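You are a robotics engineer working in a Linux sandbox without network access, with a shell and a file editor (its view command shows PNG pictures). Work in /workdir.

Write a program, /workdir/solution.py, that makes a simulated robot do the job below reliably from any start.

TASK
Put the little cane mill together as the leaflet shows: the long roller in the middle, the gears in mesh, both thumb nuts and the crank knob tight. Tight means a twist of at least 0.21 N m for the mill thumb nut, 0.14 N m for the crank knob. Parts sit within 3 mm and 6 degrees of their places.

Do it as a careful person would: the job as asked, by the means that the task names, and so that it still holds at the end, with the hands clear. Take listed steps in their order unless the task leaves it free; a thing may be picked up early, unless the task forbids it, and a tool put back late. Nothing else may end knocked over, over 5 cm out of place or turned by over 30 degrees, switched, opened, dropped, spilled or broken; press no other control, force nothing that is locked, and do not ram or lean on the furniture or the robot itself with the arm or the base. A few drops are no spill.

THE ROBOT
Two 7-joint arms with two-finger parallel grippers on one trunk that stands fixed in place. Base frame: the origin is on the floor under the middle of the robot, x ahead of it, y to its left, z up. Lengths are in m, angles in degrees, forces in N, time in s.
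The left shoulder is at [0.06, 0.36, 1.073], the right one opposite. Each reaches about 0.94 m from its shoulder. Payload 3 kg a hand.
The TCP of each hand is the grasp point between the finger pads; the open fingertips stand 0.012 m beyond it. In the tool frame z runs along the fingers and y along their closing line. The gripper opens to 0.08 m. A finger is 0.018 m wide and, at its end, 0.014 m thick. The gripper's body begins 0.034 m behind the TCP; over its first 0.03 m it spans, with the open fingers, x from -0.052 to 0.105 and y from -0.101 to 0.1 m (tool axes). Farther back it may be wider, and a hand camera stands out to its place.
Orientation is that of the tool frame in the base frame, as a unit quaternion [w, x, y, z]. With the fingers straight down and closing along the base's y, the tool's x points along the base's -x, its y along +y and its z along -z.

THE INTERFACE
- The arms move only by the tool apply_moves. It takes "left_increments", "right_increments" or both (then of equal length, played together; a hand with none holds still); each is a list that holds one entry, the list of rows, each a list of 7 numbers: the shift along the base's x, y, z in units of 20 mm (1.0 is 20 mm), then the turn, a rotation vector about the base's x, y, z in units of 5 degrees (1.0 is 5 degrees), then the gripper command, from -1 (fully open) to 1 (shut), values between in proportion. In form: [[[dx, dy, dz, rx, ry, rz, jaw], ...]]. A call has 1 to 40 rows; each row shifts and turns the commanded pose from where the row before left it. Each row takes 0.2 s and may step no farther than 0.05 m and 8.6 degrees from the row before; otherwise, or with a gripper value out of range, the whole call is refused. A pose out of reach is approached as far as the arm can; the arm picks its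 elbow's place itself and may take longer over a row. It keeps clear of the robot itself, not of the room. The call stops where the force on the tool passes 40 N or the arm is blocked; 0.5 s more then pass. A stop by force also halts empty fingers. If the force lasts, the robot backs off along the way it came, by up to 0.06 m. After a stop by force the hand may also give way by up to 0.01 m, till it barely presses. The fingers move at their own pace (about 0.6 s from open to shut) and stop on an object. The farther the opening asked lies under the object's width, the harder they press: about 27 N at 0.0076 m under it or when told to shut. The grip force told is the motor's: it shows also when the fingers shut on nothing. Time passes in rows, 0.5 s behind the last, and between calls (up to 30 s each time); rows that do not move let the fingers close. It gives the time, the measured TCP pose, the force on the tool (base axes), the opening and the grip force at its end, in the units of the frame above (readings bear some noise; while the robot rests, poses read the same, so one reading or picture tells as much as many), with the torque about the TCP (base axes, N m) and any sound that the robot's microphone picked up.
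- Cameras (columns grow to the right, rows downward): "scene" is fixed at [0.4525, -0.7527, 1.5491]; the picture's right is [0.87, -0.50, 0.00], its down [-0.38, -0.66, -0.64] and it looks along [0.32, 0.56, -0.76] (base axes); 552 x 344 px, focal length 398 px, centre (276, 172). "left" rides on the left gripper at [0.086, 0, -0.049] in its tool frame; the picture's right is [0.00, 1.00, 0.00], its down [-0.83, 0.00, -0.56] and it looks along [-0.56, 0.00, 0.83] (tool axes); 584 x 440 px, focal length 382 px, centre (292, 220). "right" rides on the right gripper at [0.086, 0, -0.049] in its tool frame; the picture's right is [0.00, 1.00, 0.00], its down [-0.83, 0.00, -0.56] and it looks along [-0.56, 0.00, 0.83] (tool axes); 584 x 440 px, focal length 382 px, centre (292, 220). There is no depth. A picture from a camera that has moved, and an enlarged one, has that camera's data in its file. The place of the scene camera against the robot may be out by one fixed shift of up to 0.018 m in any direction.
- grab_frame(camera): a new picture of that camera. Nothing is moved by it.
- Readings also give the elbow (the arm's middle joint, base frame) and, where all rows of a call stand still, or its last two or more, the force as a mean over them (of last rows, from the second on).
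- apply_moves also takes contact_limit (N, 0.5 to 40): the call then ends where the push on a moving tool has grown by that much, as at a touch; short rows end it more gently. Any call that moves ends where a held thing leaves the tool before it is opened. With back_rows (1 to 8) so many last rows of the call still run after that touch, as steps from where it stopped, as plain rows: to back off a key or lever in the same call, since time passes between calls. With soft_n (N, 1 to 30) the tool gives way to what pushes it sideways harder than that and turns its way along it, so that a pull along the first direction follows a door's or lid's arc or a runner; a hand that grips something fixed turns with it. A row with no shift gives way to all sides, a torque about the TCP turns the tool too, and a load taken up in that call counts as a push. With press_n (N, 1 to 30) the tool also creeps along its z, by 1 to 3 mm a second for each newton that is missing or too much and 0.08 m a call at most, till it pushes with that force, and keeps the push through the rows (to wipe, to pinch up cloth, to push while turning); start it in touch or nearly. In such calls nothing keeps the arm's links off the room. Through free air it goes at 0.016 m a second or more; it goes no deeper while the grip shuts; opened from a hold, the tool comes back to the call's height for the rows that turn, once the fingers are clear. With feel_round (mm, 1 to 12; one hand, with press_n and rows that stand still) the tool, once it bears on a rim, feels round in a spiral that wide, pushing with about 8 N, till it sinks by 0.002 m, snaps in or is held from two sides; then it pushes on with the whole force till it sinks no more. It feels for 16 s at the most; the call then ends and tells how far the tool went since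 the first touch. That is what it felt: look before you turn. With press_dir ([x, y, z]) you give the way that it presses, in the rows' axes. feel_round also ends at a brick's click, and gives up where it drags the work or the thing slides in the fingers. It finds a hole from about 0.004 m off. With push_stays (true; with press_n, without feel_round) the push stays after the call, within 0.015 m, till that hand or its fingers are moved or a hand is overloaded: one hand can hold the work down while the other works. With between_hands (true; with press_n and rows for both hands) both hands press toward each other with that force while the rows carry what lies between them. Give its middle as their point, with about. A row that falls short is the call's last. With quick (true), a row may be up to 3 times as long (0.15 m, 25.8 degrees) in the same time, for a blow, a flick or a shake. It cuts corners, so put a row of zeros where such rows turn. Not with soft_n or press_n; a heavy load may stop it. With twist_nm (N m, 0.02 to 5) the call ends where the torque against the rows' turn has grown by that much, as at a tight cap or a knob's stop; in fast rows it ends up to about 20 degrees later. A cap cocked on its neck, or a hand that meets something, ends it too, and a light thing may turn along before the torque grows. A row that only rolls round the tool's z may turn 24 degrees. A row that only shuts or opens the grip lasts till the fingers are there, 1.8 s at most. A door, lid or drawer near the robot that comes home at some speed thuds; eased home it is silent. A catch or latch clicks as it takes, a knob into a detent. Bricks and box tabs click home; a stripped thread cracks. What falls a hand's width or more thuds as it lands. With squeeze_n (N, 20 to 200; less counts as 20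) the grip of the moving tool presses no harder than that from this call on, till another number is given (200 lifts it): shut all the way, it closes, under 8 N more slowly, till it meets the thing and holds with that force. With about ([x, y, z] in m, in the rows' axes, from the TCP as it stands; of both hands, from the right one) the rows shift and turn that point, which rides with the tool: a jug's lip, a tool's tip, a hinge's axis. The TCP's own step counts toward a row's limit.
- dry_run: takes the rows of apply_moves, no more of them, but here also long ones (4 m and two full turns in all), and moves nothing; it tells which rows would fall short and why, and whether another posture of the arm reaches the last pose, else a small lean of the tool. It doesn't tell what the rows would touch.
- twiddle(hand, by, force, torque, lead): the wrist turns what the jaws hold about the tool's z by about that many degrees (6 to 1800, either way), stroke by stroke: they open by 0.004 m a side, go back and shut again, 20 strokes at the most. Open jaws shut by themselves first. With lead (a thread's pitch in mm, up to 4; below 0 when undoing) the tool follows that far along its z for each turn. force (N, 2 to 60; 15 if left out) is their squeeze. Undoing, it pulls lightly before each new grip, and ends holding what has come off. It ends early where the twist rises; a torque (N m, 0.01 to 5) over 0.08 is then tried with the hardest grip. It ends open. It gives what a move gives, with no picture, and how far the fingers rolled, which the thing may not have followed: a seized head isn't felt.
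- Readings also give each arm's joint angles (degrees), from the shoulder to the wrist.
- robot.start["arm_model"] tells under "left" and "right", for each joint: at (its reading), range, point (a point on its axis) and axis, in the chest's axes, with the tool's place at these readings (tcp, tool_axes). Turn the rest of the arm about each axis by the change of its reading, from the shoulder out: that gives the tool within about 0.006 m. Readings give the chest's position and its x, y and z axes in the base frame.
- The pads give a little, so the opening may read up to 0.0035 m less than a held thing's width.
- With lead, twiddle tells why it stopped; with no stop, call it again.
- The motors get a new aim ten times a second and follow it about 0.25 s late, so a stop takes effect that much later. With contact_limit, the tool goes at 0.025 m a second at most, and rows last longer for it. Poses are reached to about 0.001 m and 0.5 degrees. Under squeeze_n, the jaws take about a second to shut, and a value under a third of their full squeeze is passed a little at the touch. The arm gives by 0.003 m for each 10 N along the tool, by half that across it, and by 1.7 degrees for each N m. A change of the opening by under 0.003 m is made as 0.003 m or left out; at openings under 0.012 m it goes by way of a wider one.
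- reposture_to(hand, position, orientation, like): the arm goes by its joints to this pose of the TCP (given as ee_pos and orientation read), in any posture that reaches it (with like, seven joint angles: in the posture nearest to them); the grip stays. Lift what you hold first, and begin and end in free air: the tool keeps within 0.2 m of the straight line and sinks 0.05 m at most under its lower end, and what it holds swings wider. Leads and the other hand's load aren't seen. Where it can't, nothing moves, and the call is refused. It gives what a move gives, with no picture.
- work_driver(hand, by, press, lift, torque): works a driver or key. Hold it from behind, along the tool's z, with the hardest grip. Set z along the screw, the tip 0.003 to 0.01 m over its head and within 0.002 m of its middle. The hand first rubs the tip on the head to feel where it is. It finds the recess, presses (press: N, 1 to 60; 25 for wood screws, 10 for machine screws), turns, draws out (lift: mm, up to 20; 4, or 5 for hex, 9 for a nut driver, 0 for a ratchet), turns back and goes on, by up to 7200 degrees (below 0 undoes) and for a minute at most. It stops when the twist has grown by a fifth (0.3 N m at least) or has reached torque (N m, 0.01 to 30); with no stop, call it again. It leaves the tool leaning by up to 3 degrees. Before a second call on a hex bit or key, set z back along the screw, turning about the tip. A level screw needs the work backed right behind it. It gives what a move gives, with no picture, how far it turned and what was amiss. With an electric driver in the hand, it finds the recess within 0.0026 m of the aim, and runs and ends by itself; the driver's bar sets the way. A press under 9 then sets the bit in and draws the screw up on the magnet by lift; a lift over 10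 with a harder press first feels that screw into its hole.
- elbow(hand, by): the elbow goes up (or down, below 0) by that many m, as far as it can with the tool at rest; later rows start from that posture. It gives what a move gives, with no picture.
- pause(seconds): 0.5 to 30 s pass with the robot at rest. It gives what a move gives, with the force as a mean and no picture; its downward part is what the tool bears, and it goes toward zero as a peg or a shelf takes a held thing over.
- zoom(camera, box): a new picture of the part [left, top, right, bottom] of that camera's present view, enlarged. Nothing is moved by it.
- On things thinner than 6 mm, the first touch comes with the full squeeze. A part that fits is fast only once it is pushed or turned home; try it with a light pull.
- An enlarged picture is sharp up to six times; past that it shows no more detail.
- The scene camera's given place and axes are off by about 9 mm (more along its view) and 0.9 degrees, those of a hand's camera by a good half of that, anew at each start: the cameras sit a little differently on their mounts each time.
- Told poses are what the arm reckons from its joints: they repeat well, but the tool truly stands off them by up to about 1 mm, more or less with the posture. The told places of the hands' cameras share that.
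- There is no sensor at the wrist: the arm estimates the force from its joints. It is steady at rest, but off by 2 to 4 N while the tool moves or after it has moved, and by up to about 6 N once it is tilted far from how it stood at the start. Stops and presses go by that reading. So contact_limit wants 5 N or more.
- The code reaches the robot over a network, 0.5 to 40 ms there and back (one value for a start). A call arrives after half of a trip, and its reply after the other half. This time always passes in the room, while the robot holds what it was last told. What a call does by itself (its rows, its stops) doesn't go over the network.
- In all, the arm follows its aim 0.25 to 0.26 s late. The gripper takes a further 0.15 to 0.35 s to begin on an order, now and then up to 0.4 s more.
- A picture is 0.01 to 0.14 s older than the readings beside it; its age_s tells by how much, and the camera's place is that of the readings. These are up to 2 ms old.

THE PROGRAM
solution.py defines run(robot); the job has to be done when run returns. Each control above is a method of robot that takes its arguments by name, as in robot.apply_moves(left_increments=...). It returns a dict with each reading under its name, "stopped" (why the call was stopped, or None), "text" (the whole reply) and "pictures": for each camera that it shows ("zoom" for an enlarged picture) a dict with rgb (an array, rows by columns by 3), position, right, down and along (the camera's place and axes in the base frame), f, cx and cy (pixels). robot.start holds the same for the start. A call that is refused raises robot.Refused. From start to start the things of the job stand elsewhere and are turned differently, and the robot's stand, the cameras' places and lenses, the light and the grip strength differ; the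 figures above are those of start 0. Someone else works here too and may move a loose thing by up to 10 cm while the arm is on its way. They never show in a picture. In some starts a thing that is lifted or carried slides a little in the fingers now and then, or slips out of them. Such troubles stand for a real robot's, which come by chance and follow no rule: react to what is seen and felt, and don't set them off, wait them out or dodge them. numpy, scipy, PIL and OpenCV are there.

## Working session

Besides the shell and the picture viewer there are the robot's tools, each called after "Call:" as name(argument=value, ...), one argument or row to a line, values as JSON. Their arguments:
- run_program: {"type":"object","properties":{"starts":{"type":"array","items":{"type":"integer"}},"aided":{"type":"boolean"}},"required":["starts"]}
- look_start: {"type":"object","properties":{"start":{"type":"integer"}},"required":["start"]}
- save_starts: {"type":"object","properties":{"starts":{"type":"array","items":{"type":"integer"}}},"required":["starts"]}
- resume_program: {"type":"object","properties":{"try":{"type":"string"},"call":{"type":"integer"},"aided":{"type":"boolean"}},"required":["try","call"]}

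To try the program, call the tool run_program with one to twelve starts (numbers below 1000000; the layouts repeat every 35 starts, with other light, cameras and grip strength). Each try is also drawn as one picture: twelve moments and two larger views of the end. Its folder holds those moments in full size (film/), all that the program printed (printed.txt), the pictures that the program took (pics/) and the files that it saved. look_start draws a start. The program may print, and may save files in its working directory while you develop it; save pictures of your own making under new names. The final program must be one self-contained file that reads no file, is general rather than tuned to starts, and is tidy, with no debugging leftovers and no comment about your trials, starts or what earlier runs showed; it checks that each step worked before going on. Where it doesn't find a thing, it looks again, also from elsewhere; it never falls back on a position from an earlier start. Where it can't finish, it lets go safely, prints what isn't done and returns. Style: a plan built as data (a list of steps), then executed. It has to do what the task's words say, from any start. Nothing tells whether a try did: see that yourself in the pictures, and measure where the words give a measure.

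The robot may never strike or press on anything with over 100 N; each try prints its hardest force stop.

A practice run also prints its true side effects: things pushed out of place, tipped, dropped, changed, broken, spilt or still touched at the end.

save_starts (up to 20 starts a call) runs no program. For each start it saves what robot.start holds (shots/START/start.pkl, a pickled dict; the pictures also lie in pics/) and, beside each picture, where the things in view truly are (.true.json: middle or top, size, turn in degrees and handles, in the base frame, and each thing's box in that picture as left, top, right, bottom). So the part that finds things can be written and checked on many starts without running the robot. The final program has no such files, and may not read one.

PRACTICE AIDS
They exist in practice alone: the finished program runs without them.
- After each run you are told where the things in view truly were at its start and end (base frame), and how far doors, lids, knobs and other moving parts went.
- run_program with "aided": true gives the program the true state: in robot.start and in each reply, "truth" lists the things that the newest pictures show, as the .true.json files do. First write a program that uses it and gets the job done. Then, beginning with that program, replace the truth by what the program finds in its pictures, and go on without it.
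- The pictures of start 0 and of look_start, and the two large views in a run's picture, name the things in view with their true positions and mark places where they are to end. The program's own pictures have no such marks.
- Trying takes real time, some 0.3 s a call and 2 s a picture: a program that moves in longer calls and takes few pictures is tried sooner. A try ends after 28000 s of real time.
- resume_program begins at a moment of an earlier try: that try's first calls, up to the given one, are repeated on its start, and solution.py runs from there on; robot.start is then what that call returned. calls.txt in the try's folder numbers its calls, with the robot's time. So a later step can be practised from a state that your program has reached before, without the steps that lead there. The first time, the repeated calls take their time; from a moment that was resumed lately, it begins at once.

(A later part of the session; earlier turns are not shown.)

Call:
run_program(
  starts=[16,20,21,24,22,23,25,26,27,28,29,30],
)

```text
start 16: the program ran to its end; ended at 2065 s after 1157 calls; force stops 0; side effects: none; picture: runs/051_start16/film.png
truly, at the start (base frame, m): cane mill base middle [0.742, -0.001, 0.799], turned -176.0 degrees; mill bush middle [0.785, 0.386, 0.743], turned -93.0 degrees; mill bush middle [0.725, 0.389, 0.743], turned -93.0 degrees; short mill roller middle [0.865, 0.382, 0.797], turned -93.0 degrees; mill gear middle [0.655, 0.392, 0.741], turned -93.0 degrees; mill bush middle [0.781, 0.301, 0.743], turned -93.0 degrees; mill bush middle [0.726, 0.278, 0.743], turned 107.0 degrees; long mill roller middle [0.857, 0.212, 0.81], turned -93.0 degrees; mill gear middle [0.651, 0.307, 0.741], turned -93.0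 degrees; mill bush middle [0.765, 0.213, 0.743], turned 46.0 degrees; mill bush middle [0.717, 0.219, 0.743], turned -93.0 degrees; short mill roller middle [0.861, 0.297, 0.797], turned -93.0 degrees; mill gear middle [0.647, 0.222, 0.741], turned -93.0 degrees; mill spacer middle [0.879, -0.309, 0.78], turned -76.0 degrees; mill spacer middle [0.893, -0.367, 0.78], turned -76.0 degrees; mill top plate middle [0.745, -0.295, 0.747], turned -76.0 degrees
truly, at the end (base frame, m): cane mill base middle [0.677, -0.021, 0.799], turned 165.0 degrees; short mill roller middle [0.635, -0.017, 0.813], turned 103.0 degrees; mill gear middle [0.716, -0.041, 0.865], turned 102.0 degrees; mill bush middle [0.635, -0.018, 0.849], turned -81.0 degrees; mill bush middle [0.676, -0.029, 0.849], turned 83.0 degrees; long mill roller middle [0.676, -0.028, 0.827], turned -66.0 degrees; mill gear middle [0.635, -0.017, 0.865], turned 108.0 degrees; short mill roller middle [0.716, -0.041, 0.813], turned 97.0 degrees; mill gear middle [0.676, -0.028, 0.865], turned 25.0 degrees; mill spacer middle [0.772, -0.054, 0.794], turned -60.0 degrees; mill spacer middle [0.578, -0.004, 0.794], turned -43.0 degrees; mill top plate middle [0.676, -0.029, 0.845], turned -15.0 degrees; mill crank middle [0.658, 0.004, 0.904], turned 119.0 degrees; mill thumb nut middle [0.772, -0.054, 0.857], turned -94.0 degrees; mill thumb nut middle [0.578, -0.004, 0.857], turned -77.0 degrees; crank knob middle [0.676, -0.028, 0.895], turned -99.0 degrees

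start 20: the program ran to its end; ended at 2062 s after 1112 calls; force stops 0; side effects: none; picture: runs/051_start20/film.png
truly, at the start (base frame, m): cane mill base middle [0.776, -0.028, 0.799], turned -163.0 degrees; mill bush middle [0.78, 0.341, 0.743], turned -93.0 degrees; mill bush middle [0.72, 0.344, 0.743], turned -93.0 degrees; short mill roller middle [0.859, 0.336, 0.797], turned -93.0 degrees; mill gear middle [0.65, 0.348, 0.741], turned -93.0 degrees; mill bush middle [0.783, 0.265, 0.743], turned 51.0 degrees; mill bush middle [0.72, 0.302, 0.743], turned 164.0 degrees; long mill roller middle [0.849, 0.166, 0.81], turned -93.0 degrees; mill gear middle [0.645, 0.264, 0.741], turned -93.0 degrees; mill bush middle [0.786, 0.188, 0.743], turned -156.0 degrees; mill bush middle [0.71, 0.175, 0.743], turned -93.0 degrees; short mill roller middle [0.854, 0.251, 0.797], turned -93.0 degrees; mill gear middle [0.64, 0.179, 0.741], turned -93.0 degrees; mill spacer middle [0.851, -0.395, 0.78], turned -95.0 degrees; mill spacer middle [0.846, -0.454, 0.78], turned -95.0 degrees; mill top plate middle [0.728, -0.339, 0.747], turned -95.0 degrees
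truly, at the end (base frame, m): cane mill base middle [0.673, -0.036, 0.799], turned -179.0 degrees; mill bush middle [0.631, -0.044, 0.849], turned -108.0 degrees; short mill roller middle [0.631, -0.044, 0.814], turned 108.0 degrees; mill gear middle [0.631, -0.044, 0.865], turned 112.0 degrees; mill bush middle [0.715, -0.044, 0.849], turned -160.0 degrees; long mill roller middle [0.673, -0.043, 0.827], turned -67.0 degrees; mill gear middle [0.673, -0.043, 0.865], turned 23.0 degrees; short mill roller middle [0.715, -0.044, 0.813], turned 102.0 degrees; mill gear middle [0.715, -0.044, 0.865], turned -163.0 degrees; mill spacer middle [0.573, -0.047, 0.794], turned -64.0 degrees; mill top plate middle [0.673, -0.044, 0.845], turned 1.0 degrees; mill crank middle [0.656, -0.011, 0.904], turned 118.0 degrees; mill thumb nut middle [0.773, -0.042, 0.857], turned -114.0 degrees; mill thumb nut middle [0.573, -0.047, 0.857], turned -99.0 degrees; crank knob middle [0.673, -0.043, 0.895], turned -155.0 degrees; mill gear tray middle [0.743, -0.34, 0.743], turned -95.0 degrees

start 21: the program ran to its end; ended at 2310 s after 1242 calls; force stops 0; side effects: none; picture: runs/051_start21/film.png
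truly, at the start (base frame, m): cane mill base middle [0.806, 0.077, 0.799], turned -165.0 degrees; mill bush middle [0.768, 0.444, 0.743], turned -87.0 degrees; mill bush middle [0.708, 0.441, 0.743], turned -87.0 degrees; short mill roller middle [0.848, 0.448, 0.797], turned -87.0 degrees; mill gear middle [0.638, 0.438, 0.741], turned -87.0 degrees; mill bush middle [0.787, 0.39, 0.743], turned 113.0 degrees; mill bush middle [0.706, 0.381, 0.743], turned 172.0 degrees; long mill roller middle [0.855, 0.278, 0.81], turned -87.0 degrees; mill gear middle [0.642, 0.353, 0.741], turned -87.0 degrees; mill bush middle [0.776, 0.274, 0.743], turned -87.0 degrees; mill bush middle [0.716, 0.271, 0.743], turned -87.0 degrees; short mill roller middle [0.852, 0.363, 0.797], turned -87.0 degrees; mill gear middle [0.646, 0.268, 0.741], turned -87.0 degrees; mill spacer middle [0.849, -0.286, 0.78], turned -95.0 degrees; mill spacer middle [0.844, -0.346, 0.78], turned -95.0 degrees; mill top plate middle [0.727, -0.23, 0.747], turned -95.0 degrees
truly, at the end (base frame, m): cane mill base middle [0.687, 0.052, 0.799], turned 140.0 degrees; mill bush middle [0.651, 0.074, 0.849], turned -79.0 degrees; short mill roller middle [0.651, 0.073, 0.814], turned 168.0 degrees; mill gear middle [0.682, 0.046, 0.865], turned -63.0 degrees; long mill roller middle [0.682, 0.046, 0.827], turned -154.0 degrees; mill gear middle [0.651, 0.074, 0.865], turned 173.0 degrees; mill bush middle [0.682, 0.046, 0.849], turned -150.0 degrees; short mill roller middle [0.713, 0.018, 0.813], turned 167.0 degrees; mill gear middle [0.713, 0.018, 0.865], turned 172.0 degrees; mill spacer middle [0.605, 0.111, 0.794], turned -56.0 degrees; mill spacer middle [0.758, -0.018, 0.794], turned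 -99.0 degrees; mill top plate middle [0.682, 0.046, 0.845], turned -40.0 degrees; mill crank middle [0.663, 0.078, 0.904], turned 121.0 degrees; mill thumb nut middle [0.605, 0.11, 0.857], turned -108.0 degrees; mill thumb nut middle [0.758, -0.018, 0.857], turned -122.0 degrees; crank knob middle [0.682, 0.047, 0.895], turned 149.0 degrees

start 24: the program ran to its end; ended at 2021 s after 1167 calls; force stops 0; side effects: none; picture: runs/051_start24/film.png
truly, at the start (base frame, m): cane mill base middle [0.75, -0.086, 0.799], turned -90.0 degrees; mill bush middle [0.769, 0.286, 0.743], turned -87.0 degrees; mill bush middle [0.709, 0.283, 0.743], turned -87.0 degrees; short mill roller middle [0.849, 0.289, 0.797], turned -87.0 degrees; mill gear middle [0.639, 0.279, 0.741], turned -87.0 degrees; mill bush middle [0.774, 0.227, 0.743], turned -71.0 degrees; mill bush middle [0.719, 0.156, 0.743], turned 2.0 degrees; long mill roller middle [0.857, 0.12, 0.81], turned -87.0 degrees; mill gear middle [0.643, 0.194, 0.741], turned -87.0 degrees; mill bush middle [0.774, 0.126, 0.743], turned 37.0 degrees; mill bush middle [0.717, 0.113, 0.743], turned -87.0 degrees; short mill roller middle [0.853, 0.204, 0.797], turned -87.0 degrees; mill gear middle [0.647, 0.109, 0.741], turned -87.0 degrees; mill spacer middle [0.867, -0.415, 0.78], turned -90.0 degrees; mill spacer middle [0.867, -0.475, 0.78], turned -90.0 degrees; mill top plate middle [0.74, -0.37, 0.747], turned -90.0 degrees
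truly, at the end (base frame, m): cane mill base middle [0.677, -0.088, 0.799], turned -128.0 degrees; short mill roller middle [0.657, -0.126, 0.813], turned -142.0 degrees; mill gear middle [0.683, -0.093, 0.865], turned -40.0 degrees; long mill roller middle [0.683, -0.093, 0.826], turned -128.0 degrees; mill gear middle [0.658, -0.126, 0.865], turned -52.0 degrees; mill bush middle [0.71, -0.06, 0.849], turned -114.0 degrees; short mill roller middle [0.709, -0.06, 0.813], turned -113.0 degrees; mill gear middle [0.709, -0.059, 0.865], turned -21.0 degrees; mill spacer middle [0.746, -0.015, 0.794], turned -82.0 degrees; mill spacer middle [0.622, -0.172, 0.794], turned -55.0 degrees; mill top plate middle [0.684, -0.093, 0.845], turned -129.0 degrees; mill crank middle [0.808, -0.397, 0.764], turned -103.0 degrees; mill thumb nut middle [0.622, -0.171, 0.857], turned -132.0 degrees; mill thumb nut middle [0.746, -0.015, 0.857], turned -116.0 degrees; crank knob middle [0.655, -0.455, 0.742], turned -90.0 degrees; mill gear tray middle [0.755, -0.37, 0.743], turned -90.0 degrees

start 22: the program ran to its end; ended at 2383 s after 1262 calls; force stops 0; side effects: none; picture: runs/051_start22/film.png
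truly, at the start (base frame, m): cane mill base middle [0.783, -0.137, 0.799], turned -89.0 degrees; mill bush middle [0.773, 0.233, 0.743], turned -87.0 degrees; mill bush middle [0.713, 0.23, 0.743], turned -87.0 degrees; short mill roller middle [0.853, 0.237, 0.797], turned -87.0 degrees; mill gear middle [0.643, 0.226, 0.741], turned -87.0 degrees; mill bush middle [0.763, 0.152, 0.743], turned 1.0 degrees; mill bush middle [0.717, 0.145, 0.743], turned -87.0 degrees; long mill roller middle [0.862, 0.067, 0.81], turned -87.0 degrees; mill gear middle [0.647, 0.141, 0.741], turned -87.0 degrees; mill bush middle [0.801, 0.064, 0.743], turned 50.0 degrees; mill bush middle [0.722, 0.06, 0.743], turned -87.0 degrees; short mill roller middle [0.857, 0.152, 0.797], turned -87.0 degrees; mill gear middle [0.652, 0.056, 0.741], turned -87.0 degrees; mill spacer middle [0.87, -0.459, 0.78], turned -87.0 degrees; mill spacer middle [0.873, -0.519, 0.78], turned -87.0 degrees; mill top plate middle [0.741, -0.421, 0.747], turned -87.0 degrees
truly, at the end (base frame, m): cane mill base middle [0.656, -0.127, 0.799], turned -131.0 degrees; short mill roller middle [0.634, -0.164, 0.813], turned 53.0 degrees; mill gear middle [0.634, -0.164, 0.865], turned 147.0 degrees; mill bush middle [0.691, -0.102, 0.849], turned -116.0 degrees; long mill roller middle [0.662, -0.132, 0.827], turned 25.0 degrees; mill gear middle [0.662, -0.132, 0.865], turned 114.0 degrees; short mill roller middle [0.69, -0.102, 0.813], turned 77.0 degrees; mill gear middle [0.69, -0.102, 0.865], turned 172.0 degrees; mill spacer middle [0.596, -0.208, 0.794], turned -54.0 degrees; mill spacer middle [0.728, -0.058, 0.794], turned -59.0 degrees; mill top plate middle [0.662, -0.133, 0.845], turned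 49.0 degrees; mill crank middle [0.644, -0.1, 0.904], turned 119.0 degrees; mill thumb nut middle [0.597, -0.208, 0.857], turned -102.0 degrees; mill thumb nut middle [0.728, -0.057, 0.857], turned -102.0 degrees; crank knob middle [0.662, -0.132, 0.895], turned -93.0 degrees; mill gear tray middle [0.756, -0.42, 0.743], turned -87.0 degrees

start 23: the program ran to its end; ended at 534 s after 348 calls; force stops 0; side effects: none; picture: runs/051_start23/film.png
truly, at the start (base frame, m): cane mill base middle [0.755, -0.15, 0.799], turned -166.0 degrees; mill bush middle [0.775, 0.239, 0.743], turned -90.0 degrees; mill bush middle [0.715, 0.239, 0.743], turned -90.0 degrees; short mill roller middle [0.855, 0.239, 0.797], turned -90.0 degrees; mill gear middle [0.645, 0.239, 0.741], turned -90.0 degrees; mill bush middle [0.763, 0.198, 0.743], turned 167.0 degrees; mill bush middle [0.71, 0.115, 0.743], turned -180.0 degrees; long mill roller middle [0.855, 0.069, 0.81], turned -90.0 degrees; mill gear middle [0.645, 0.154, 0.741], turned -90.0 degrees; mill bush middle [0.775, 0.069, 0.743], turned -90.0 degrees; mill bush middle [0.715, 0.069, 0.743], turned -90.0 degrees; short mill roller middle [0.855, 0.154, 0.797], turned -90.0 degrees; mill gear middle [0.645, 0.069, 0.741], turned -90.0 degrees; mill spacer middle [0.872, -0.465, 0.78], turned -90.0 degrees; mill spacer middle [0.872, -0.525, 0.78], turned -90.0 degrees; mill top plate middle [0.746, -0.419, 0.747], turned -90.0 degrees
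truly, at the end (base frame, m): cane mill base middle [0.662, -0.122, 0.799], turned -129.0 degrees; mill bush middle [0.775, 0.239, 0.743], turned -90.0 degrees; mill bush middle [0.643, -0.16, 0.759], turned -144.0 degrees; short mill roller middle [0.855, 0.239, 0.797], turned -90.0 degrees; mill gear middle [0.645, 0.239, 0.741], turned -90.0 degrees; mill bush middle [0.763, 0.198, 0.743], turned 167.0 degrees; mill bush middle [0.71, 0.115, 0.743], turned -180.0 degrees; long mill roller middle [0.855, 0.069, 0.81], turned -90.0 degrees; mill gear middle [0.645, 0.154, 0.741], turned -90.0 degrees; mill bush middle [0.776, 0.061, 0.746], turned -52.0 degrees; mill bush middle [0.715, 0.069, 0.743], turned -90.0 degrees; short mill roller middle [0.855, 0.154, 0.797], turned -90.0 degrees; mill gear middle [0.645, 0.069, 0.741], turned -90.0 degrees; mill spacer middle [0.872, -0.465, 0.78], turned -90.0 degrees; mill spacer middle [0.872, -0.525, 0.78], turned -90.0 degrees; mill top plate middle [0.746, -0.419, 0.747], turned -90.0 degrees

start 25: the program ran to its end; ended at 2608 s after 1329 calls; force stops 0; side effects: none; picture: runs/051_start25/film.png
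truly, at the start (base frame, m): cane mill base middle [0.809, -0.134, 0.799], turned -159.0 degrees; mill bush middle [0.772, 0.226, 0.743], turned -92.0 degrees; mill bush middle [0.712, 0.228, 0.743], turned -92.0 degrees; short mill roller middle [0.852, 0.223, 0.797], turned -92.0 degrees; mill gear middle [0.642, 0.231, 0.741], turned -92.0 degrees; mill bush middle [0.799, 0.141, 0.743], turned -178.0 degrees; mill bush middle [0.733, 0.131, 0.743], turned 65.0 degrees; long mill roller middle [0.846, 0.053, 0.81], turned -92.0 degrees; mill gear middle [0.639, 0.146, 0.741], turned -92.0 degrees; mill bush middle [0.788, 0.075, 0.743], turned -102.0 degrees; mill bush middle [0.706, 0.058, 0.743], turned -92.0 degrees; short mill roller middle [0.849, 0.138, 0.797], turned -92.0 degrees; mill gear middle [0.636, 0.061, 0.741], turned -92.0 degrees; mill spacer middle [0.872, -0.47, 0.78], turned -87.0 degrees; mill spacer middle [0.875, -0.53, 0.78], turned -87.0 degrees; mill top plate middle [0.743, -0.432, 0.747], turned -87.0 degrees
truly, at the end (base frame, m): cane mill base middle [0.658, -0.13, 0.799], turned -131.0 degrees; short mill roller middle [0.636, -0.167, 0.813], turned 141.0 degrees; mill gear middle [0.664, -0.135, 0.865], turned 25.0 degrees; mill bush middle [0.693, -0.105, 0.849], turned 154.0 degrees; long mill roller middle [0.664, -0.136, 0.827], turned -65.0 degrees; mill gear middle [0.636, -0.167, 0.865], turned -124.0 degrees; short mill roller middle [0.693, -0.105, 0.814], turned 164.0 degrees; mill gear middle [0.693, -0.105, 0.865], turned -11.0 degrees; mill spacer middle [0.598, -0.211, 0.794], turned -56.0 degrees; mill spacer middle [0.731, -0.06, 0.794], turned -62.0 degrees; mill top plate middle [0.665, -0.135, 0.845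], turned 49.0 degrees; mill crank middle [0.645, -0.103, 0.904], turned 120.0 degrees; mill thumb nut middle [0.599, -0.211, 0.857], turned -100.0 degrees; mill thumb nut middle [0.73, -0.06, 0.857], turned -103.0 degrees; crank knob middle [0.664, -0.135, 0.895], turned 178.0 degrees; mill gear tray middle [0.758, -0.431, 0.743], turned -87.0 degrees

start 26: the program ran to its end; ended at 2166 s after 1112 calls; force stops 0; side effects: none; picture: runs/051_start26/film.png
truly, at the start (base frame, m): cane mill base middle [0.831, 0.07, 0.799], turned -82.0 degrees; mill bush middle [0.78, 0.447, 0.743], turned -90.0 degrees; mill bush middle [0.72, 0.447, 0.743], turned -90.0 degrees; short mill roller middle [0.86, 0.446, 0.797], turned -90.0 degrees; mill gear middle [0.65, 0.448, 0.741], turned -90.0 degrees; mill bush middle [0.779, 0.362, 0.743], turned -90.0 degrees; mill bush middle [0.719, 0.362, 0.743], turned -90.0 degrees; long mill roller middle [0.858, 0.276, 0.81], turned -90.0 degrees; mill gear middle [0.649, 0.363, 0.741], turned -90.0 degrees; mill bush middle [0.789, 0.269, 0.743], turned 110.0 degrees; mill bush middle [0.718, 0.277, 0.743], turned -90.0 degrees; short mill roller middle [0.859, 0.361, 0.797], turned -90.0 degrees; mill gear middle [0.648, 0.278, 0.741], turned -90.0 degrees; mill spacer middle [0.87, -0.271, 0.78], turned -82.0 degrees; mill spacer middle [0.878, -0.33, 0.78], turned -82.0 degrees; mill top plate middle [0.738, -0.243, 0.747], turned -82.0 degrees
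truly, at the end (base frame, m): cane mill base middle [0.674, 0.06, 0.799], turned -48.0 degrees; mill bush middle [0.652, 0.097, 0.849], turned -139.0 degrees; short mill roller middle [0.652, 0.097, 0.813], turned -125.0 degrees; mill gear middle [0.707, 0.034, 0.865], turned -123.0 degrees; long mill roller middle [0.679, 0.065, 0.826], turned -49.0 degrees; mill gear middle [0.652, 0.097, 0.865], turned -124.0 degrees; mill bush middle [0.679, 0.065, 0.849], turned -140.0 degrees; short mill roller middle [0.708, 0.034, 0.813], turned -123.0 degrees; mill gear middle [0.68, 0.065, 0.865], turned -140.0 degrees; mill spacer middle [0.746, -0.009, 0.794], turned -24.0 degrees; mill spacer middle [0.613, 0.14, 0.794], turned -66.0 degrees; mill top plate middle [0.68, 0.065, 0.845], turned 132.0 degrees; mill crank middle [0.852, -0.058, 0.746], turned 151.0 degrees; mill thumb nut middle [0.746, -0.009, 0.857], turned -112.0 degrees; mill thumb nut middle [0.613, 0.14, 0.857], turned -100.0 degrees; crank knob middle [0.665, -0.339, 0.742], turned -82.0 degrees

start 27: the program ran to its end; ended at 2972 s after 1617 calls; force stops 0; side effects: none; picture: runs/051_start27/film.png
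truly, at the start (base frame, m): cane mill base middle [0.735, -0.084, 0.799], turned 152.0 degrees; mill bush middle [0.814, 0.287, 0.743], turned -101.0 degrees; mill bush middle [0.755, 0.298, 0.743], turned -101.0 degrees; short mill roller middle [0.893, 0.272, 0.797], turned -101.0 degrees; mill gear middle [0.687, 0.312, 0.741], turned -101.0 degrees; mill bush middle [0.798, 0.204, 0.743], turned -101.0 degrees; mill bush middle [0.744, 0.195, 0.743], turned 70.0 degrees; long mill roller middle [0.861, 0.105, 0.81], turned -101.0 degrees; mill gear middle [0.671, 0.228, 0.741], turned -101.0 degrees; mill bush middle [0.782, 0.12, 0.743], turned -101.0 degrees; mill bush middle [0.723, 0.131, 0.743], turned -101.0 degrees; short mill roller middle [0.877, 0.189, 0.797], turned -101.0 degrees; mill gear middle [0.655, 0.145, 0.741], turned -101.0 degrees; mill spacer middle [0.853, -0.435, 0.78], turned -93.0 degrees; mill spacer middle [0.849, -0.495, 0.78], turned -93.0 degrees; mill top plate middle [0.728, -0.383, 0.747], turned -93.0 degrees
truly, at the end (base frame, m): cane mill base middle [0.675, -0.041, 0.799], turned 135.0 degrees; mill bush middle [0.67, -0.047, 0.849], turned -174.0 degrees; short mill roller middle [0.641, -0.017, 0.814], turned 148.0 degrees; mill gear middle [0.699, -0.078, 0.865], turned 155.0 degrees; mill bush middle [0.641, -0.017, 0.849], turned -89.0 degrees; long mill roller middle [0.67, -0.047, 0.827], turned 34.0 degrees; mill gear middle [0.669, -0.047, 0.865], turned -55.0 degrees; short mill roller middle [0.699, -0.078, 0.813], turned 150.0 degrees; mill gear middle [0.641, -0.016, 0.865], turned 153.0 degrees; mill spacer middle [0.599, 0.024, 0.794], turned 123.0 degrees; mill spacer middle [0.739, -0.119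, 0.794], turned -92.0 degrees; mill top plate middle [0.67, -0.047, 0.845], turned -45.0 degrees; mill crank middle [0.646, -0.019, 0.904], turned 129.0 degrees; mill thumb nut middle [0.599, 0.024, 0.857], turned -101.0 degrees; mill thumb nut middle [0.739, -0.119, 0.857], turned -113.0 degrees; crank knob middle [0.669, -0.047, 0.895], turned -149.0 degrees

start 28: the program ran to its end; ended at 2383 s after 1300 calls; force stops 0; side effects: none; picture: runs/051_start28/film.png
truly, at the start (base frame, m): cane mill base middle [0.749, -0.03, 0.799], turned -88.0 degrees; mill bush middle [0.78, 0.335, 0.743], turned -90.0 degrees; mill bush middle [0.72, 0.335, 0.743], turned -90.0 degrees; short mill roller middle [0.86, 0.335, 0.797], turned -90.0 degrees; mill gear middle [0.65, 0.335, 0.741], turned -90.0 degrees; mill bush middle [0.806, 0.266, 0.743], turned -50.0 degrees; mill bush middle [0.721, 0.228, 0.743], turned 103.0 degrees; long mill roller middle [0.86, 0.165, 0.81], turned -90.0 degrees; mill gear middle [0.65, 0.25, 0.741], turned -90.0 degrees; mill bush middle [0.78, 0.165, 0.743], turned -90.0 degrees; mill bush middle [0.72, 0.165, 0.743], turned -90.0 degrees; short mill roller middle [0.86, 0.25, 0.797], turned -90.0 degrees; mill gear middle [0.65, 0.165, 0.741], turned -90.0 degrees; mill spacer middle [0.858, -0.356, 0.78], turned -84.0 degrees; mill spacer middle [0.865, -0.415, 0.78], turned -84.0 degrees; mill top plate middle [0.727, -0.325, 0.747], turned -84.0 degrees
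truly, at the end (base frame, m): cane mill base middle [0.67, -0.043, 0.799], turned -128.0 degrees; short mill roller middle [0.65, -0.08, 0.813], turned 165.0 degrees; mill gear middle [0.65, -0.081, 0.865], turned 80.0 degrees; mill bush middle [0.677, -0.048, 0.849], turned -56.0 degrees; mill bush middle [0.704, -0.015, 0.849], turned 137.0 degrees; long mill roller middle [0.677, -0.048, 0.827], turned -58.0 degrees; mill gear middle [0.704, -0.015, 0.865], turned 79.0 degrees; short mill roller middle [0.704, -0.015, 0.813], turned 164.0 degrees; mill gear middle [0.677, -0.048, 0.865], turned 33.0 degrees; mill spacer middle [0.615, -0.127, 0.794], turned -62.0 degrees; mill spacer middle [0.738, 0.031, 0.794], turned -63.0 degrees; mill top plate middle [0.677, -0.048, 0.845], turned 52.0 degrees; mill crank middle [0.654, -0.019, 0.904], turned 127.0 degrees; mill thumb nut middle [0.739, 0.031, 0.857], turned -106.0 degrees; mill thumb nut middle [0.615, -0.126, 0.857], turned -90.0 degrees; crank knob middle [0.676, -0.048, 0.895], turned -176.0 degrees

start 29: the program ran to its end; ended at 2554 s after 1355 calls; force stops 0; side effects: none; picture: runs/051_start29/film.png
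truly, at the start (base frame, m): cane mill base middle [0.741, -0.091, 0.799], turned -156.0 degrees; mill bush middle [0.77, 0.282, 0.743], turned -90.0 degrees; mill bush middle [0.71, 0.282, 0.743], turned -90.0 degrees; short mill roller middle [0.85, 0.281, 0.797], turned -90.0 degrees; mill gear middle [0.64, 0.283, 0.741], turned -90.0 degrees; mill bush middle [0.769, 0.197, 0.743], turned -90.0 degrees; mill bush middle [0.712, 0.159, 0.743], turned -35.0 degrees; long mill roller middle [0.849, 0.111, 0.81], turned -90.0 degrees; mill gear middle [0.639, 0.198, 0.741], turned -90.0 degrees; mill bush middle [0.769, 0.112, 0.743], turned -90.0 degrees; mill bush middle [0.709, 0.112, 0.743], turned -90.0 degrees; short mill roller middle [0.849, 0.196, 0.797], turned -90.0 degrees; mill gear middle [0.639, 0.113, 0.741], turned -90.0 degrees; mill spacer middle [0.858, -0.412, 0.78], turned -88.0 degrees; mill spacer middle [0.86, -0.472, 0.78], turned -88.0 degrees; mill top plate middle [0.729, -0.372, 0.747], turned -88.0 degrees
truly, at the end (base frame, m): cane mill base middle [0.677, -0.034, 0.799], turned 165.0 degrees; short mill roller middle [0.635, -0.03, 0.814], turned 99.0 degrees; mill gear middle [0.635, -0.03, 0.865], turned 104.0 degrees; mill bush middle [0.674, -0.042, 0.849], turned -63.0 degrees; long mill roller middle [0.674, -0.043, 0.827], turned -67.0 degrees; mill gear middle [0.674, -0.043, 0.865], turned 23.0 degrees; mill bush middle [0.634, -0.03, 0.849], turned -38.0 degrees; mill gear middle [0.715, -0.054, 0.865], turned 136.0 degrees; mill spacer middle [0.771, -0.069, 0.794], turned -60.0 degrees; mill spacer middle [0.578, -0.016, 0.794], turned -47.0 degrees; mill top plate middle [0.675, -0.042, 0.845], turned -15.0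 degrees; mill crank middle [0.656, -0.01, 0.904], turned 118.0 degrees; mill thumb nut middle [0.578, -0.016, 0.857], turned -134.0 degrees; crank knob middle [0.673, -0.042, 0.895], turned -96.0 degrees; mill gear tray middle [0.744, -0.371, 0.743], turned -88.0 degrees

start 30: the program ran to its end; ended at 2135 s after 1238 calls; force stops 0; side effects: mill spacer on the floor; picture: runs/051_start30/film.png
truly, at the start (base frame, m): cane mill base middle [0.745, -0.02, 0.799], turned 8.0 degrees; mill bush middle [0.774, 0.336, 0.743], turned -89.0 degrees; mill bush middle [0.714, 0.335, 0.743], turned -89.0 degrees; short mill roller middle [0.854, 0.337, 0.797], turned -89.0 degrees; mill gear middle [0.644, 0.334, 0.741], turned -89.0 degrees; mill bush middle [0.795, 0.211, 0.743], turned 121.0 degrees; mill bush middle [0.784, 0.262, 0.743], turned 149.0 degrees; long mill roller middle [0.857, 0.167, 0.81], turned -89.0 degrees; mill gear middle [0.646, 0.249, 0.741], turned -89.0 degrees; mill bush middle [0.777, 0.166, 0.743], turned -89.0 degrees; mill bush middle [0.717, 0.165, 0.743], turned -89.0 degrees; short mill roller middle [0.856, 0.252, 0.797], turned -89.0 degrees; mill gear middle [0.647, 0.164, 0.741], turned -89.0 degrees; mill spacer middle [0.851, -0.357, 0.78], turned -92.0 degrees; mill spacer middle [0.849, -0.417, 0.78], turned -92.0 degrees; mill top plate middle [0.726, -0.306, 0.747], turned -92.0 degrees
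truly, at the end (base frame, m): cane mill base middle [0.678, -0.054, 0.799], turned -3.0 degrees; short mill roller middle [0.636, -0.042, 0.813], turned -139.0 degrees; mill gear middle [0.644, 0.334, 0.741], turned -89.0 degrees; mill bush middle [0.795, 0.211, 0.743], turned 121.0 degrees; mill bush middle [0.784, 0.262, 0.743], turned 149.0 degrees; long mill roller middle [0.678, -0.044, 0.826], turned 177.0 degrees; mill gear middle [0.646, 0.249, 0.741], turned -89.0 degrees; mill bush middle [0.777, 0.166, 0.743], turned -89.0 degrees; short mill roller middle [0.721, -0.048, 0.813], turned -138.0 degrees; mill gear middle [0.647, 0.164, 0.741], turned -89.0 degrees; mill spacer middle [0.778, -0.05, 0.794], turned -60.0 degrees; mill top plate middle [0.726, -0.306, 0.747], turned -92.0 degrees; mill crank middle [0.796, -0.246, 0.766], turned -92.0 degrees; mill thumb nut middle [0.645, -0.218, 0.741], turned -92.0 degrees; mill thumb nut middle [0.641, -0.303, 0.741], turned -92.0 degrees; crank knob middle [0.638, -0.388, 0.742], turned -92.0 degrees
```

```bash
cd /workdir; for s in 16 20 21 24 22 23 25 26 27 28 29 30; do echo "== $s"; grep -E "TROUBLE|FAILED|END|found|DROP |unwind|short of" runs/051_start$s/log.txt | cut -c1-150 | awk '{$2="";print}' | uniq -f1 -c | sed 's/  */ /g' | head -22; done
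```

```text
== 16
 1 847 unwind right [ 25. -23. -36. 141. -16. 59. -1.] [ 10. -20. -22. 142. -8. 57. -6.] [479.9 -460.5 1050.0 y-0 t0]
 1 1150 END real 1999
== 20
 1 818 TROUBLE fit the gear at +0 mm, 128 mm up: the gear slipped out of the fingers
 1 840 found gear [631.0 154.8 733.4 y0.1 l0.0] real 1295
 1 1104 END real 1900
== 21
 1 378 TROUBLE fit the spacer at +100 mm, 18 mm up: the spacer slipped out of the fingers
 1 396 short of [1004.3 -42.5 942.9 y-120 t20] strain 4.93 from [875.2 -150.3 882.5 y0 t24] at [892.1 -134.5 890.7 y35 t17] [ 13. 76. 4. 2
 1 396 TROUBLE fit the spacer at +100 mm, 18 mm up: the right hand did not get where it was sent
 1 417 short of [1009.5 -38.7 938.6 y-120 t20] strain 5.08 from [875.6 -150.0 883.0 y-0 t24] at [893.2 -134.2 890.5 y35 t18] [ 12. 74. 8.
 1 417 TROUBLE fit the spacer at +100 mm, 18 mm up: the right hand did not get where it was sent
 1 437 short of [1010.1 -38.9 937.9 y-120 t20] strain 5.09 from [877.0 -149.6 881.5 y0 t24] at [893.5 -134.4 889.7 y34 t18] [ 12. 77. 7. 2
 1 437 TROUBLE fit the spacer at +100 mm, 18 mm up: the right hand did not get where it was sent
 1 459 found spacer [849.2 -286.0 734.1 y-0.1 l0.0] real 770
 1 521 unwind right [ 18. -22. -30. 142. -13. 57. -4.] [ 18. -22. -30. 142. -13. 58. -3.] [480.2 -459.9 1049.9 y0 t0]
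 1 1234 END real 2209
== 24
 1 194 TROUBLE fit the bush at +0 mm, 20 mm up: the bush slipped out of the fingers
 1 215 found bush [771.7 223.5 732.9 y-4.6 l0.0] real 478
 1 392 DROP spacer [866.6 -415.2 763.1 y2.9 l0.1]
 1 394 TROUBLE fit the spacer at +100 mm, 18 mm up: the spacer slipped out of the fingers
 1 413 found spacer [867.1 -415.5 733.5 y-1.8 l0.0] real 686
 1 568 DROP thumb nut [654.9 -370.2 859.8 y-0.9 l0.0]
 1 570 TROUBLE fit the thumb nut at -100 mm, 128 mm up: the thumb nut slipped out of the fingers
 1 586 found thumb nut [654.7 -370.9 733.1 y-0.1 l0.0] real 855
 1 597 TROUBLE fit the thumb nut at -100 mm, 128 mm up: the thumb nut is no longer where it was
 1 617 found thumb nut [731.2 -387.6 733.1 y2.8 l0.0] real 897
 1 1061 TROUBLE fit the crank at +0 mm, 142 mm up: the crank lies where no hand can set it right
 1 1077 short of [828.4 -929.7 863.4 y70 t34] strain 6.18 from [762.7 -734.6 937.5 y0 t10] at [781.9 -794.4 914.2 y22 t17] [-36. 75. 7. 25.
 1 1077 TROUBLE fit the crank at +0 mm, 142 mm up: the right hand did not get where it was sent
 1 1094 short of [1036.0 -818.7 941.8 y-120 t20] strain 8.14 from [763.3 -734.4 936.5 y-0 t10] at [793.8 -743.5 936.7 y-14 t7] [-29. 69. 3.
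 1 1094 TROUBLE fit the crank at +0 mm, 142 mm up: the right hand did not get where it was sent
 1 1110 short of [828.4 -929.7 863.4 y70 t34] strain 6.18 from [763.2 -734.1 936.5 y-0 t10] at [782.3 -793.7 914.3 y22 t17] [-37. 75. 11. 25
 1 1110 TROUBLE fit the crank at +0 mm, 142 mm up: the right hand did not get where it was sent
 1 1127 short of [828.4 -929.7 863.4 y70 t34] strain 6.18 from [763.2 -734.7 936.6 y0 t10] at [782.1 -793.0 914.4 y21 t17] [-38. 73. 13. 28.
 1 1127 TROUBLE fit the crank at +0 mm, 142 mm up: the right hand did not get where it was sent
 1 1143 short of [1023.9 -819.5 950.0 y-120 t20] strain 7.90 from [762.9 -734.0 936.6 y-0 t10] at [792.7 -743.9 937.9 y-14 t7] [-29. 70. 5.
 1 1143 TROUBLE fit the crank at +0 mm, 142 mm up: the right hand did not get where it was sent
 1 1161 short of [828.4 -929.7 863.4 y70 t34] strain 6.18 from [763.4 -733.7 936.4 y-0 t10] at [782.3 -793.6 914.6 y22 t18] [-37. 74. 10. 26
== 22
 1 176 DROP bush [722.2 59.9 763.0 y-26.3 l0.0]
 1 178 TROUBLE fit the bush at -42 mm, 20 mm up: the bush slipped out of the fingers
 1 201 found bush [721.2 59.3 733.6 y1.2 l0.0] real 417
 1 941 TROUBLE fit the crank at +0 mm, 142 mm up: the crank is not seen in its seat
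 1 958 found crank [662.3 -133.4 872.0 y48.2 l6.6] real 1511
 1 986 found crank [635.0 23.9 734.4 y60.4 l5.4] real 1566
 1 989 unwind left [ 33. -26. -44. 141. -20. 60. 3.] [-19. -19. 6. 142. 2. 57. -15.] [480.0 460.0 1049.9 y0 t0]
 1 1003 TROUBLE fit the crank at +0 mm, 142 mm up: the fingers met something beside the crank
 1 1019 found crank [634.7 23.7 734.5 y60.8 l5.4] real 1614
 1 1033 TROUBLE fit the crank at +0 mm, 142 mm up: the fingers met something beside the crank
 1 1050 found crank [635.4 22.7 735.3 y60.7 l6.0] real 1678
 1 1053 unwind left [ 40. -29. -50. 141. -26. 62. 7.] [-18. -19. 5. 142. 2. 57. -15.] [480.2 459.6 1049.8 y0 t0]
 1 1254 END real 2228
== 23
 1 215 TROUBLE fit the bush at +0 mm, 20 mm up: the bush slipped out of the fingers
 1 236 found bush [773.3 69.0 741.7 y-62.2 l70.0] real 443
 1 236 TROUBLE fit the bush at +0 mm, 20 mm up: the bush lies where no hand can set it right
 1 261 short of [762.1 -132.9 864.4 y70 t34] strain 3.65 from [766.8 158.4 921.9 y-90 t8] at [762.1 -80.8 921.6 y42 t29] [ 46. 77. -34. 25.
 1 261 TROUBLE fit the bush at +0 mm, 20 mm up: the left hand did not get where it was sent
 1 266 unwind left [ 48. 70. -34. 29. 3. 78. 78.] [ -2. -19. -11. 142. -4. 57. -10.] [479.9 459.9 1050.2 y-0 t0]
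 1 281 short of [762.1 -132.9 864.4 y70 t34] strain 3.65 from [727.9 62.6 969.1 y-0 t8] at [749.4 -70.2 969.2 y47 t20] [ 40. 70. -11. 24. -1
 1 281 TROUBLE fit the bush at +0 mm, 20 mm up: the left hand did not get where it was sent
 1 287 unwind left [ 18. -21. -31. 143. -12. 56. -4.] [ -2. -19. -11. 142. -4. 57. -10.] [480.1 460.1 1049.9 y0 t0]
 1 300 short of [762.1 -132.9 864.4 y70 t34] strain 3.65 from [728.4 62.9 969.0 y-0 t8] at [749.5 -69.6 968.4 y47 t20] [ 40. 69. -11. 27. -1
 1 300 TROUBLE fit the bush at +0 mm, 20 mm up: the left hand did not get where it was sent
 1 306 unwind left [ 28. -24. -40. 143. -18. 57. 0.] [ -2. -19. -11. 142. -4. 57. -10.] [479.7 460.1 1050.0 y0 t0]
 1 322 short of [762.1 -132.9 864.4 y70 t34] strain 3.65 from [798.3 98.3 936.6 y-120 t8] at [768.7 -87.9 935.1 y34 t26] [ 41. 73. -15. 26.
 1 322 TROUBLE fit the bush at +0 mm, 20 mm up: the left hand did not get where it was sent
 1 327 unwind left [ 42. 69. -16. 26. -10. 77. 73.] [ -2. -19. -11. 142. -4. 57. -10.] [480.4 460.4 1050.5 y-0 t0]
 1 342 short of [762.1 -132.9 864.4 y70 t34] strain 3.65 from [728.2 63.1 969.5 y0 t8] at [749.3 -69.0 968.6 y47 t20] [ 40. 69. -12. 27. -10
 1 342 TROUBLE fit the bush at +0 mm, 20 mm up: the left hand did not get where it was sent
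 1 342 FAILED
 1 342 END real 654
 1 348 unwind left [ 25. -23. -37. 143. -16. 57. -1.] [ -2. -19. -11. 142. -4. 57. -10.] [480.1 459.6 1050.1 y-0 t0]
== 25
 1 218 TROUBLE fit the bush at -42 mm, 20 mm up: the bush is no longer where it was
 1 241 found bush [775.9 167.0 733.2 y-0.0 l0.0] real 480
 1 962 DROP gear [652.4 16.1 912.6 y-74.0 l0.1]
 1 964 TROUBLE fit the gear at +42 mm, 128 mm up: the gear slipped out of the fingers
 1 971 unwind left [-52. -23. 36. 141. 16. 59. -26.] [ 7. -20. -20. 142. -8. 57. -7.] [480.0 459.9 1049.9 y-0 t0]
 1 987 found gear [652.6 16.5 739.4 y75.6 l13.6] real 1635
 1 1015 found gear [636.4 61.4 733.8 y75.0 l0.0] real 1678
 1 1055 unwind left [ 32. -25. -44. 141. -20. 59. 2.] [ 8. -20. -20. 142. -8. 57. -7.] [480.1 459.6 1050.2 y0 t0]
 1 1068 DROP crank [666.3 -134.9 912.2 y49.1 l0.2]
 1 1070 TROUBLE fit the crank at +0 mm, 142 mm up: the crank slipped out of the fingers
 1 1088 found crank [665.1 -135.2 873.6 y48.8 l7.1] real 1841
 1 1116 found crank [627.8 -377.3 732.6 y43.9 l5.5] real 1945
 1 1323 END real 2489
== 26
 1 205 DROP bush [680.1 66.1 787.9 y-33.7 l0.1]
 1 207 TROUBLE fit the bush at +0 mm, 20 mm up: the bush slipped out of the fingers
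 1 228 found bush [680.1 66.6 749.3 y131.5 l0.0] real 446
 1 274 DROP short roller [708.1 33.8 796.0 y-33.6 l0.2]
 1 276 TROUBLE fit the short roller at -42 mm, 22 mm up: the short roller slipped out of the fingers
 1 295 found short roller [707.1 33.6 751.3 y-121.8 l0.0] real 599
 1 420 TROUBLE fit the top plate at +0 mm, 110 mm up: the top plate slipped out of the fingers
 1 439 found top plate [735.8 -243.6 742.2 y98.6 l0.0] real 784
 1 703 TROUBLE fit the thumb nut at +100 mm, 128 mm up: the thumb nut slipped out of the fingers
 1 719 found thumb nut [652.3 -265.4 734.2 y-0.1 l0.0] real 1200
 1 909 DROP gear [679.1 65.1 911.1 y-139.2 l0.3]
 1 911 TROUBLE fit the gear at +0 mm, 128 mm up: the gear slipped out of the fingers
 1 930 found gear [679.4 65.4 857.4 y40.1 l0.0] real 1610
 1 978 TROUBLE fit the crank at +0 mm, 142 mm up: the crank slipped out of the fingers
 1 992 found crank [791.4 -141.5 742.5 y-79.8 l8.1] real 1707
 1 1010 DROP crank [718.2 -6.5 912.6 y-0.7 l2.6]
 1 1012 TROUBLE fit the crank at +0 mm, 142 mm up: the crank slipped out of the fingers
 1 1030 found crank [868.8 -103.7 752.6 y151.1 l89.2] real 1794
 1 1030 TROUBLE fit the crank at +0 mm, 142 mm up: the crank lies where no hand can set it right
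 1 1050 found crank [869.0 -103.4 752.5 y151.2 l89.0] real 1890
 1 1050 TROUBLE fit the crank at +0 mm, 142 mm up: the crank lies where no hand can set it right
 1 1070 found crank [868.7 -103.7 752.9 y151.1 l89.1] real 1983
== 27
 1 209 DROP bush [674.1 -29.9 846.2 y-29.0 l0.1]
 1 211 TROUBLE fit the bush at +0 mm, 20 mm up: the bush slipped out of the fingers
 1 232 found bush [675.0 -29.4 759.8 y-2.0 l0.0] real 416
 1 261 found bush [743.8 193.8 734.2 y-4.4 l0.0] real 504
 1 300 TROUBLE fit the bush at +42 mm, 20 mm up: the bush is no longer where it was
 1 323 found bush [782.1 124.0 733.8 y-0.2 l0.0] real 598
 1 420 DROP long roller [862.1 105.0 766.2 y-10.5 l0.2]
 1 422 TROUBLE fit the long roller at +0 mm, 22 mm up: the long roller slipped out of the fingers
 1 444 found long roller [861.6 104.7 736.8 y-10.1 l0.0] real 769
 1 491 DROP spacer [796.7 -277.6 877.0 y-13.7 l0.0]
 1 493 TROUBLE fit the spacer at -100 mm, 18 mm up: the spacer slipped out of the fingers
 1 519 found spacer [793.9 -273.9 755.1 y-152.8 l99.9] real 844
 1 689 short of [1008.4 24.4 940.7 y-120 t20] strain 5.53 from [768.6 -69.6 960.6 y0 t2] at [788.7 -61.7 957.7 y21 t4] [ 18. 68. 17. 26. -1
 1 689 TROUBLE fit the spacer at -100 mm, 18 mm up: the right hand did not get where it was sent
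 1 728 found spacer [666.2 -637.7 740.4 y59.9 l90.0] real 1220
 1 778 found spacer [728.2 130.3 734.4 y-2.2 l0.0] real 1304
 1 1609 END real 2769
== 28
 1 130 DROP bush [720.2 227.5 763.6 y-11.3 l0.0]
 1 132 TROUBLE fit the bush at -42 mm, 20 mm up: the bush slipped out of the fingers
 1 138 unwind left [ 24. -23. -35. 142. -16. 58. -1.] [ -2. -19. -11. 142. -4. 57. -10.] [479.8 459.9 1050.0 y-0 t0]
 1 155 found bush [720.5 227.5 733.7 y-13.6 l0.0] real 322
 1 392 TROUBLE fit the top plate at +0 mm, 110 mm up: the top plate slipped out of the fingers
 1 412 found top plate [726.0 -325.8 741.5 y95.8 l0.0] real 637
 1 1292 END real 2294
== 29
 1 273 DROP short roller [850.8 281.6 767.0 y-0.4 l0.1]
 1 275 TROUBLE fit the short roller at -42 mm, 22 mm up: the short roller slipped out of the fingers
 1 297 found short roller [849.9 280.1 738.1 y-0.9 l0.0] real 566
 1 344 TROUBLE fit the short roller at -42 mm, 22 mm up: the short roller does not go in
 1 372 found short roller [850.1 280.5 737.9 y61.6 l0.0] real 745
 1 602 DROP bush [702.1 109.4 913.6 y-14.9 l0.1]
 1 604 TROUBLE fit the bush at +0 mm, 110 mm up: the bush slipped out of the fingers
 1 610 unwind left [-54. -24. 38. 141. 17. 59. -27.] [-17. -19. 4. 142. 1. 57. -14.] [480.0 459.7 1050.2 y-0 t0]
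 1 625 found bush [701.9 109.1 734.8 y3.9 l0.0] real 973
 1 668 DROP thumb nut [735.8 -153.2 879.2 y20.8 l0.2]
 1 670 TROUBLE fit the thumb nut at -100 mm, 128 mm up: the thumb nut slipped out of the fingers
 1 690 found thumb nut [735.3 -153.3 729.8 y2.4 l0.0] real 1040
 1 1053 unwind right [ 22. -23. -34. 142. -14. 58. -2.] [ 7. -20. -20. 142. -8. 57. -7.] [480.0 -459.9 1050.2 y-0 t0]
 1 1348 END real 2431
== 30
 1 285 DROP bush [774.3 335.4 763.6 y-0.0 l0.0]
 1 287 TROUBLE fit the bush at +42 mm, 20 mm up: the bush slipped out of the fingers
 1 310 found bush [774.3 335.4 733.7 y-1.7 l0.0] real 545
 1 383 TROUBLE fit the short roller at -42 mm, 22 mm up: the short roller does not go in
 1 412 found short roller [854.5 337.4 736.3 y15.6 l0.0] real 759
 1 536 DROP spacer [592.0 -53.2 877.1 y25.6 l0.1]
 1 538 TROUBLE fit the spacer at +100 mm, 18 mm up: the spacer slipped out of the fingers
 1 621 unwind left [-138. 30. 128. 140. -26. 62. 8.] [ -9. -19. -4. 142. -2. 56. -12.] [479.7 460.1 1049.6 y0 t0]
 1 648 short of [1014.0 -59.7 942.3 y-120 t20] strain 5.05 from [884.1 -225.1 881.9 y30 t24] at [905.6 -196.2 892.7 y4 t16] [ 22. 80. -44. 2
 1 648 TROUBLE fit the spacer at +100 mm, 18 mm up: the right hand did not get where it was sent
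 1 699 unwind right [ 33. -26. -44. 141. -21. 60. 3.] [ 7. -20. -20. 142. -8. 57. -7.] [480.4 -459.5 1049.6 y0 t0]
 1 754 unwind right [ 108. 33. -125. 140. 30. 63. -38.] [ 7. -20. -20. 142. -8. 57. -7.] [480.3 -460.2 1050.1 y-0 t0]
 1 761 short of [1032.9 48.4 933.2 y-120 t20] strain 6.49 from [768.8 137.6 961.1 y0 t2] at [807.5 124.3 955.9 y-18 t5] [ 12. 68. 20. 28. -
 1 761 TROUBLE fit the spacer at +100 mm, 18 mm up: the left hand did not get where it was sent
 1 766 unwind left [ 12. 67. 20. 27. -18. 92. 2.] [-10. -19. -4. 142. -2. 57. -12.] [480.0 459.8 1050.1 y0 t0]
 1 821 unwind right [ 38. -28. -48. 141. -24. 61. 6.] [ 7. -20. -19. 142. -8. 57. -7.] [479.7 -460.1 1050.3 y-0 t0]
 1 866 short of [1028.7 -61.5 930.9 y-120 t20] strain 5.38 from [873.4 -225.6 889.4 y30 t24] at [901.9 -194.2 898.1 y1 t16] [ 23. 80. -47. 2
 1 866 TROUBLE fit the spacer at +100 mm, 18 mm up: the right hand did not get where it was sent
 1 932 unwind right [ 42. -30. -52. 140. -27. 62. 8.] [ 7. -20. -20. 142. -8. 57. -8.] [479.8 -460.4 1050.7 y0 t0]
 1 961 unwind left [-137. 31. 127. 140. -27. 63. 8.] [ -9. -19. -4. 142. -2. 57. -12.] [480.1 460.2 1050.4 y0 t0]
 1 994 unwind right [-55. -24. 39. 141. 17. 59. -27.] [ 7. -20. -19. 142. -8. 57. -7.] [479.9 -460.4 1050.1 y-0 t0]
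 1 1001 short of [1033.0 48.0 933.1 y-120 t20] strain 6.49 from [768.5 137.9 961.3 y0 t2] at [808.0 125.2 956.2 y-18 t5] [15. 67. 10. 28. -8. 9
```

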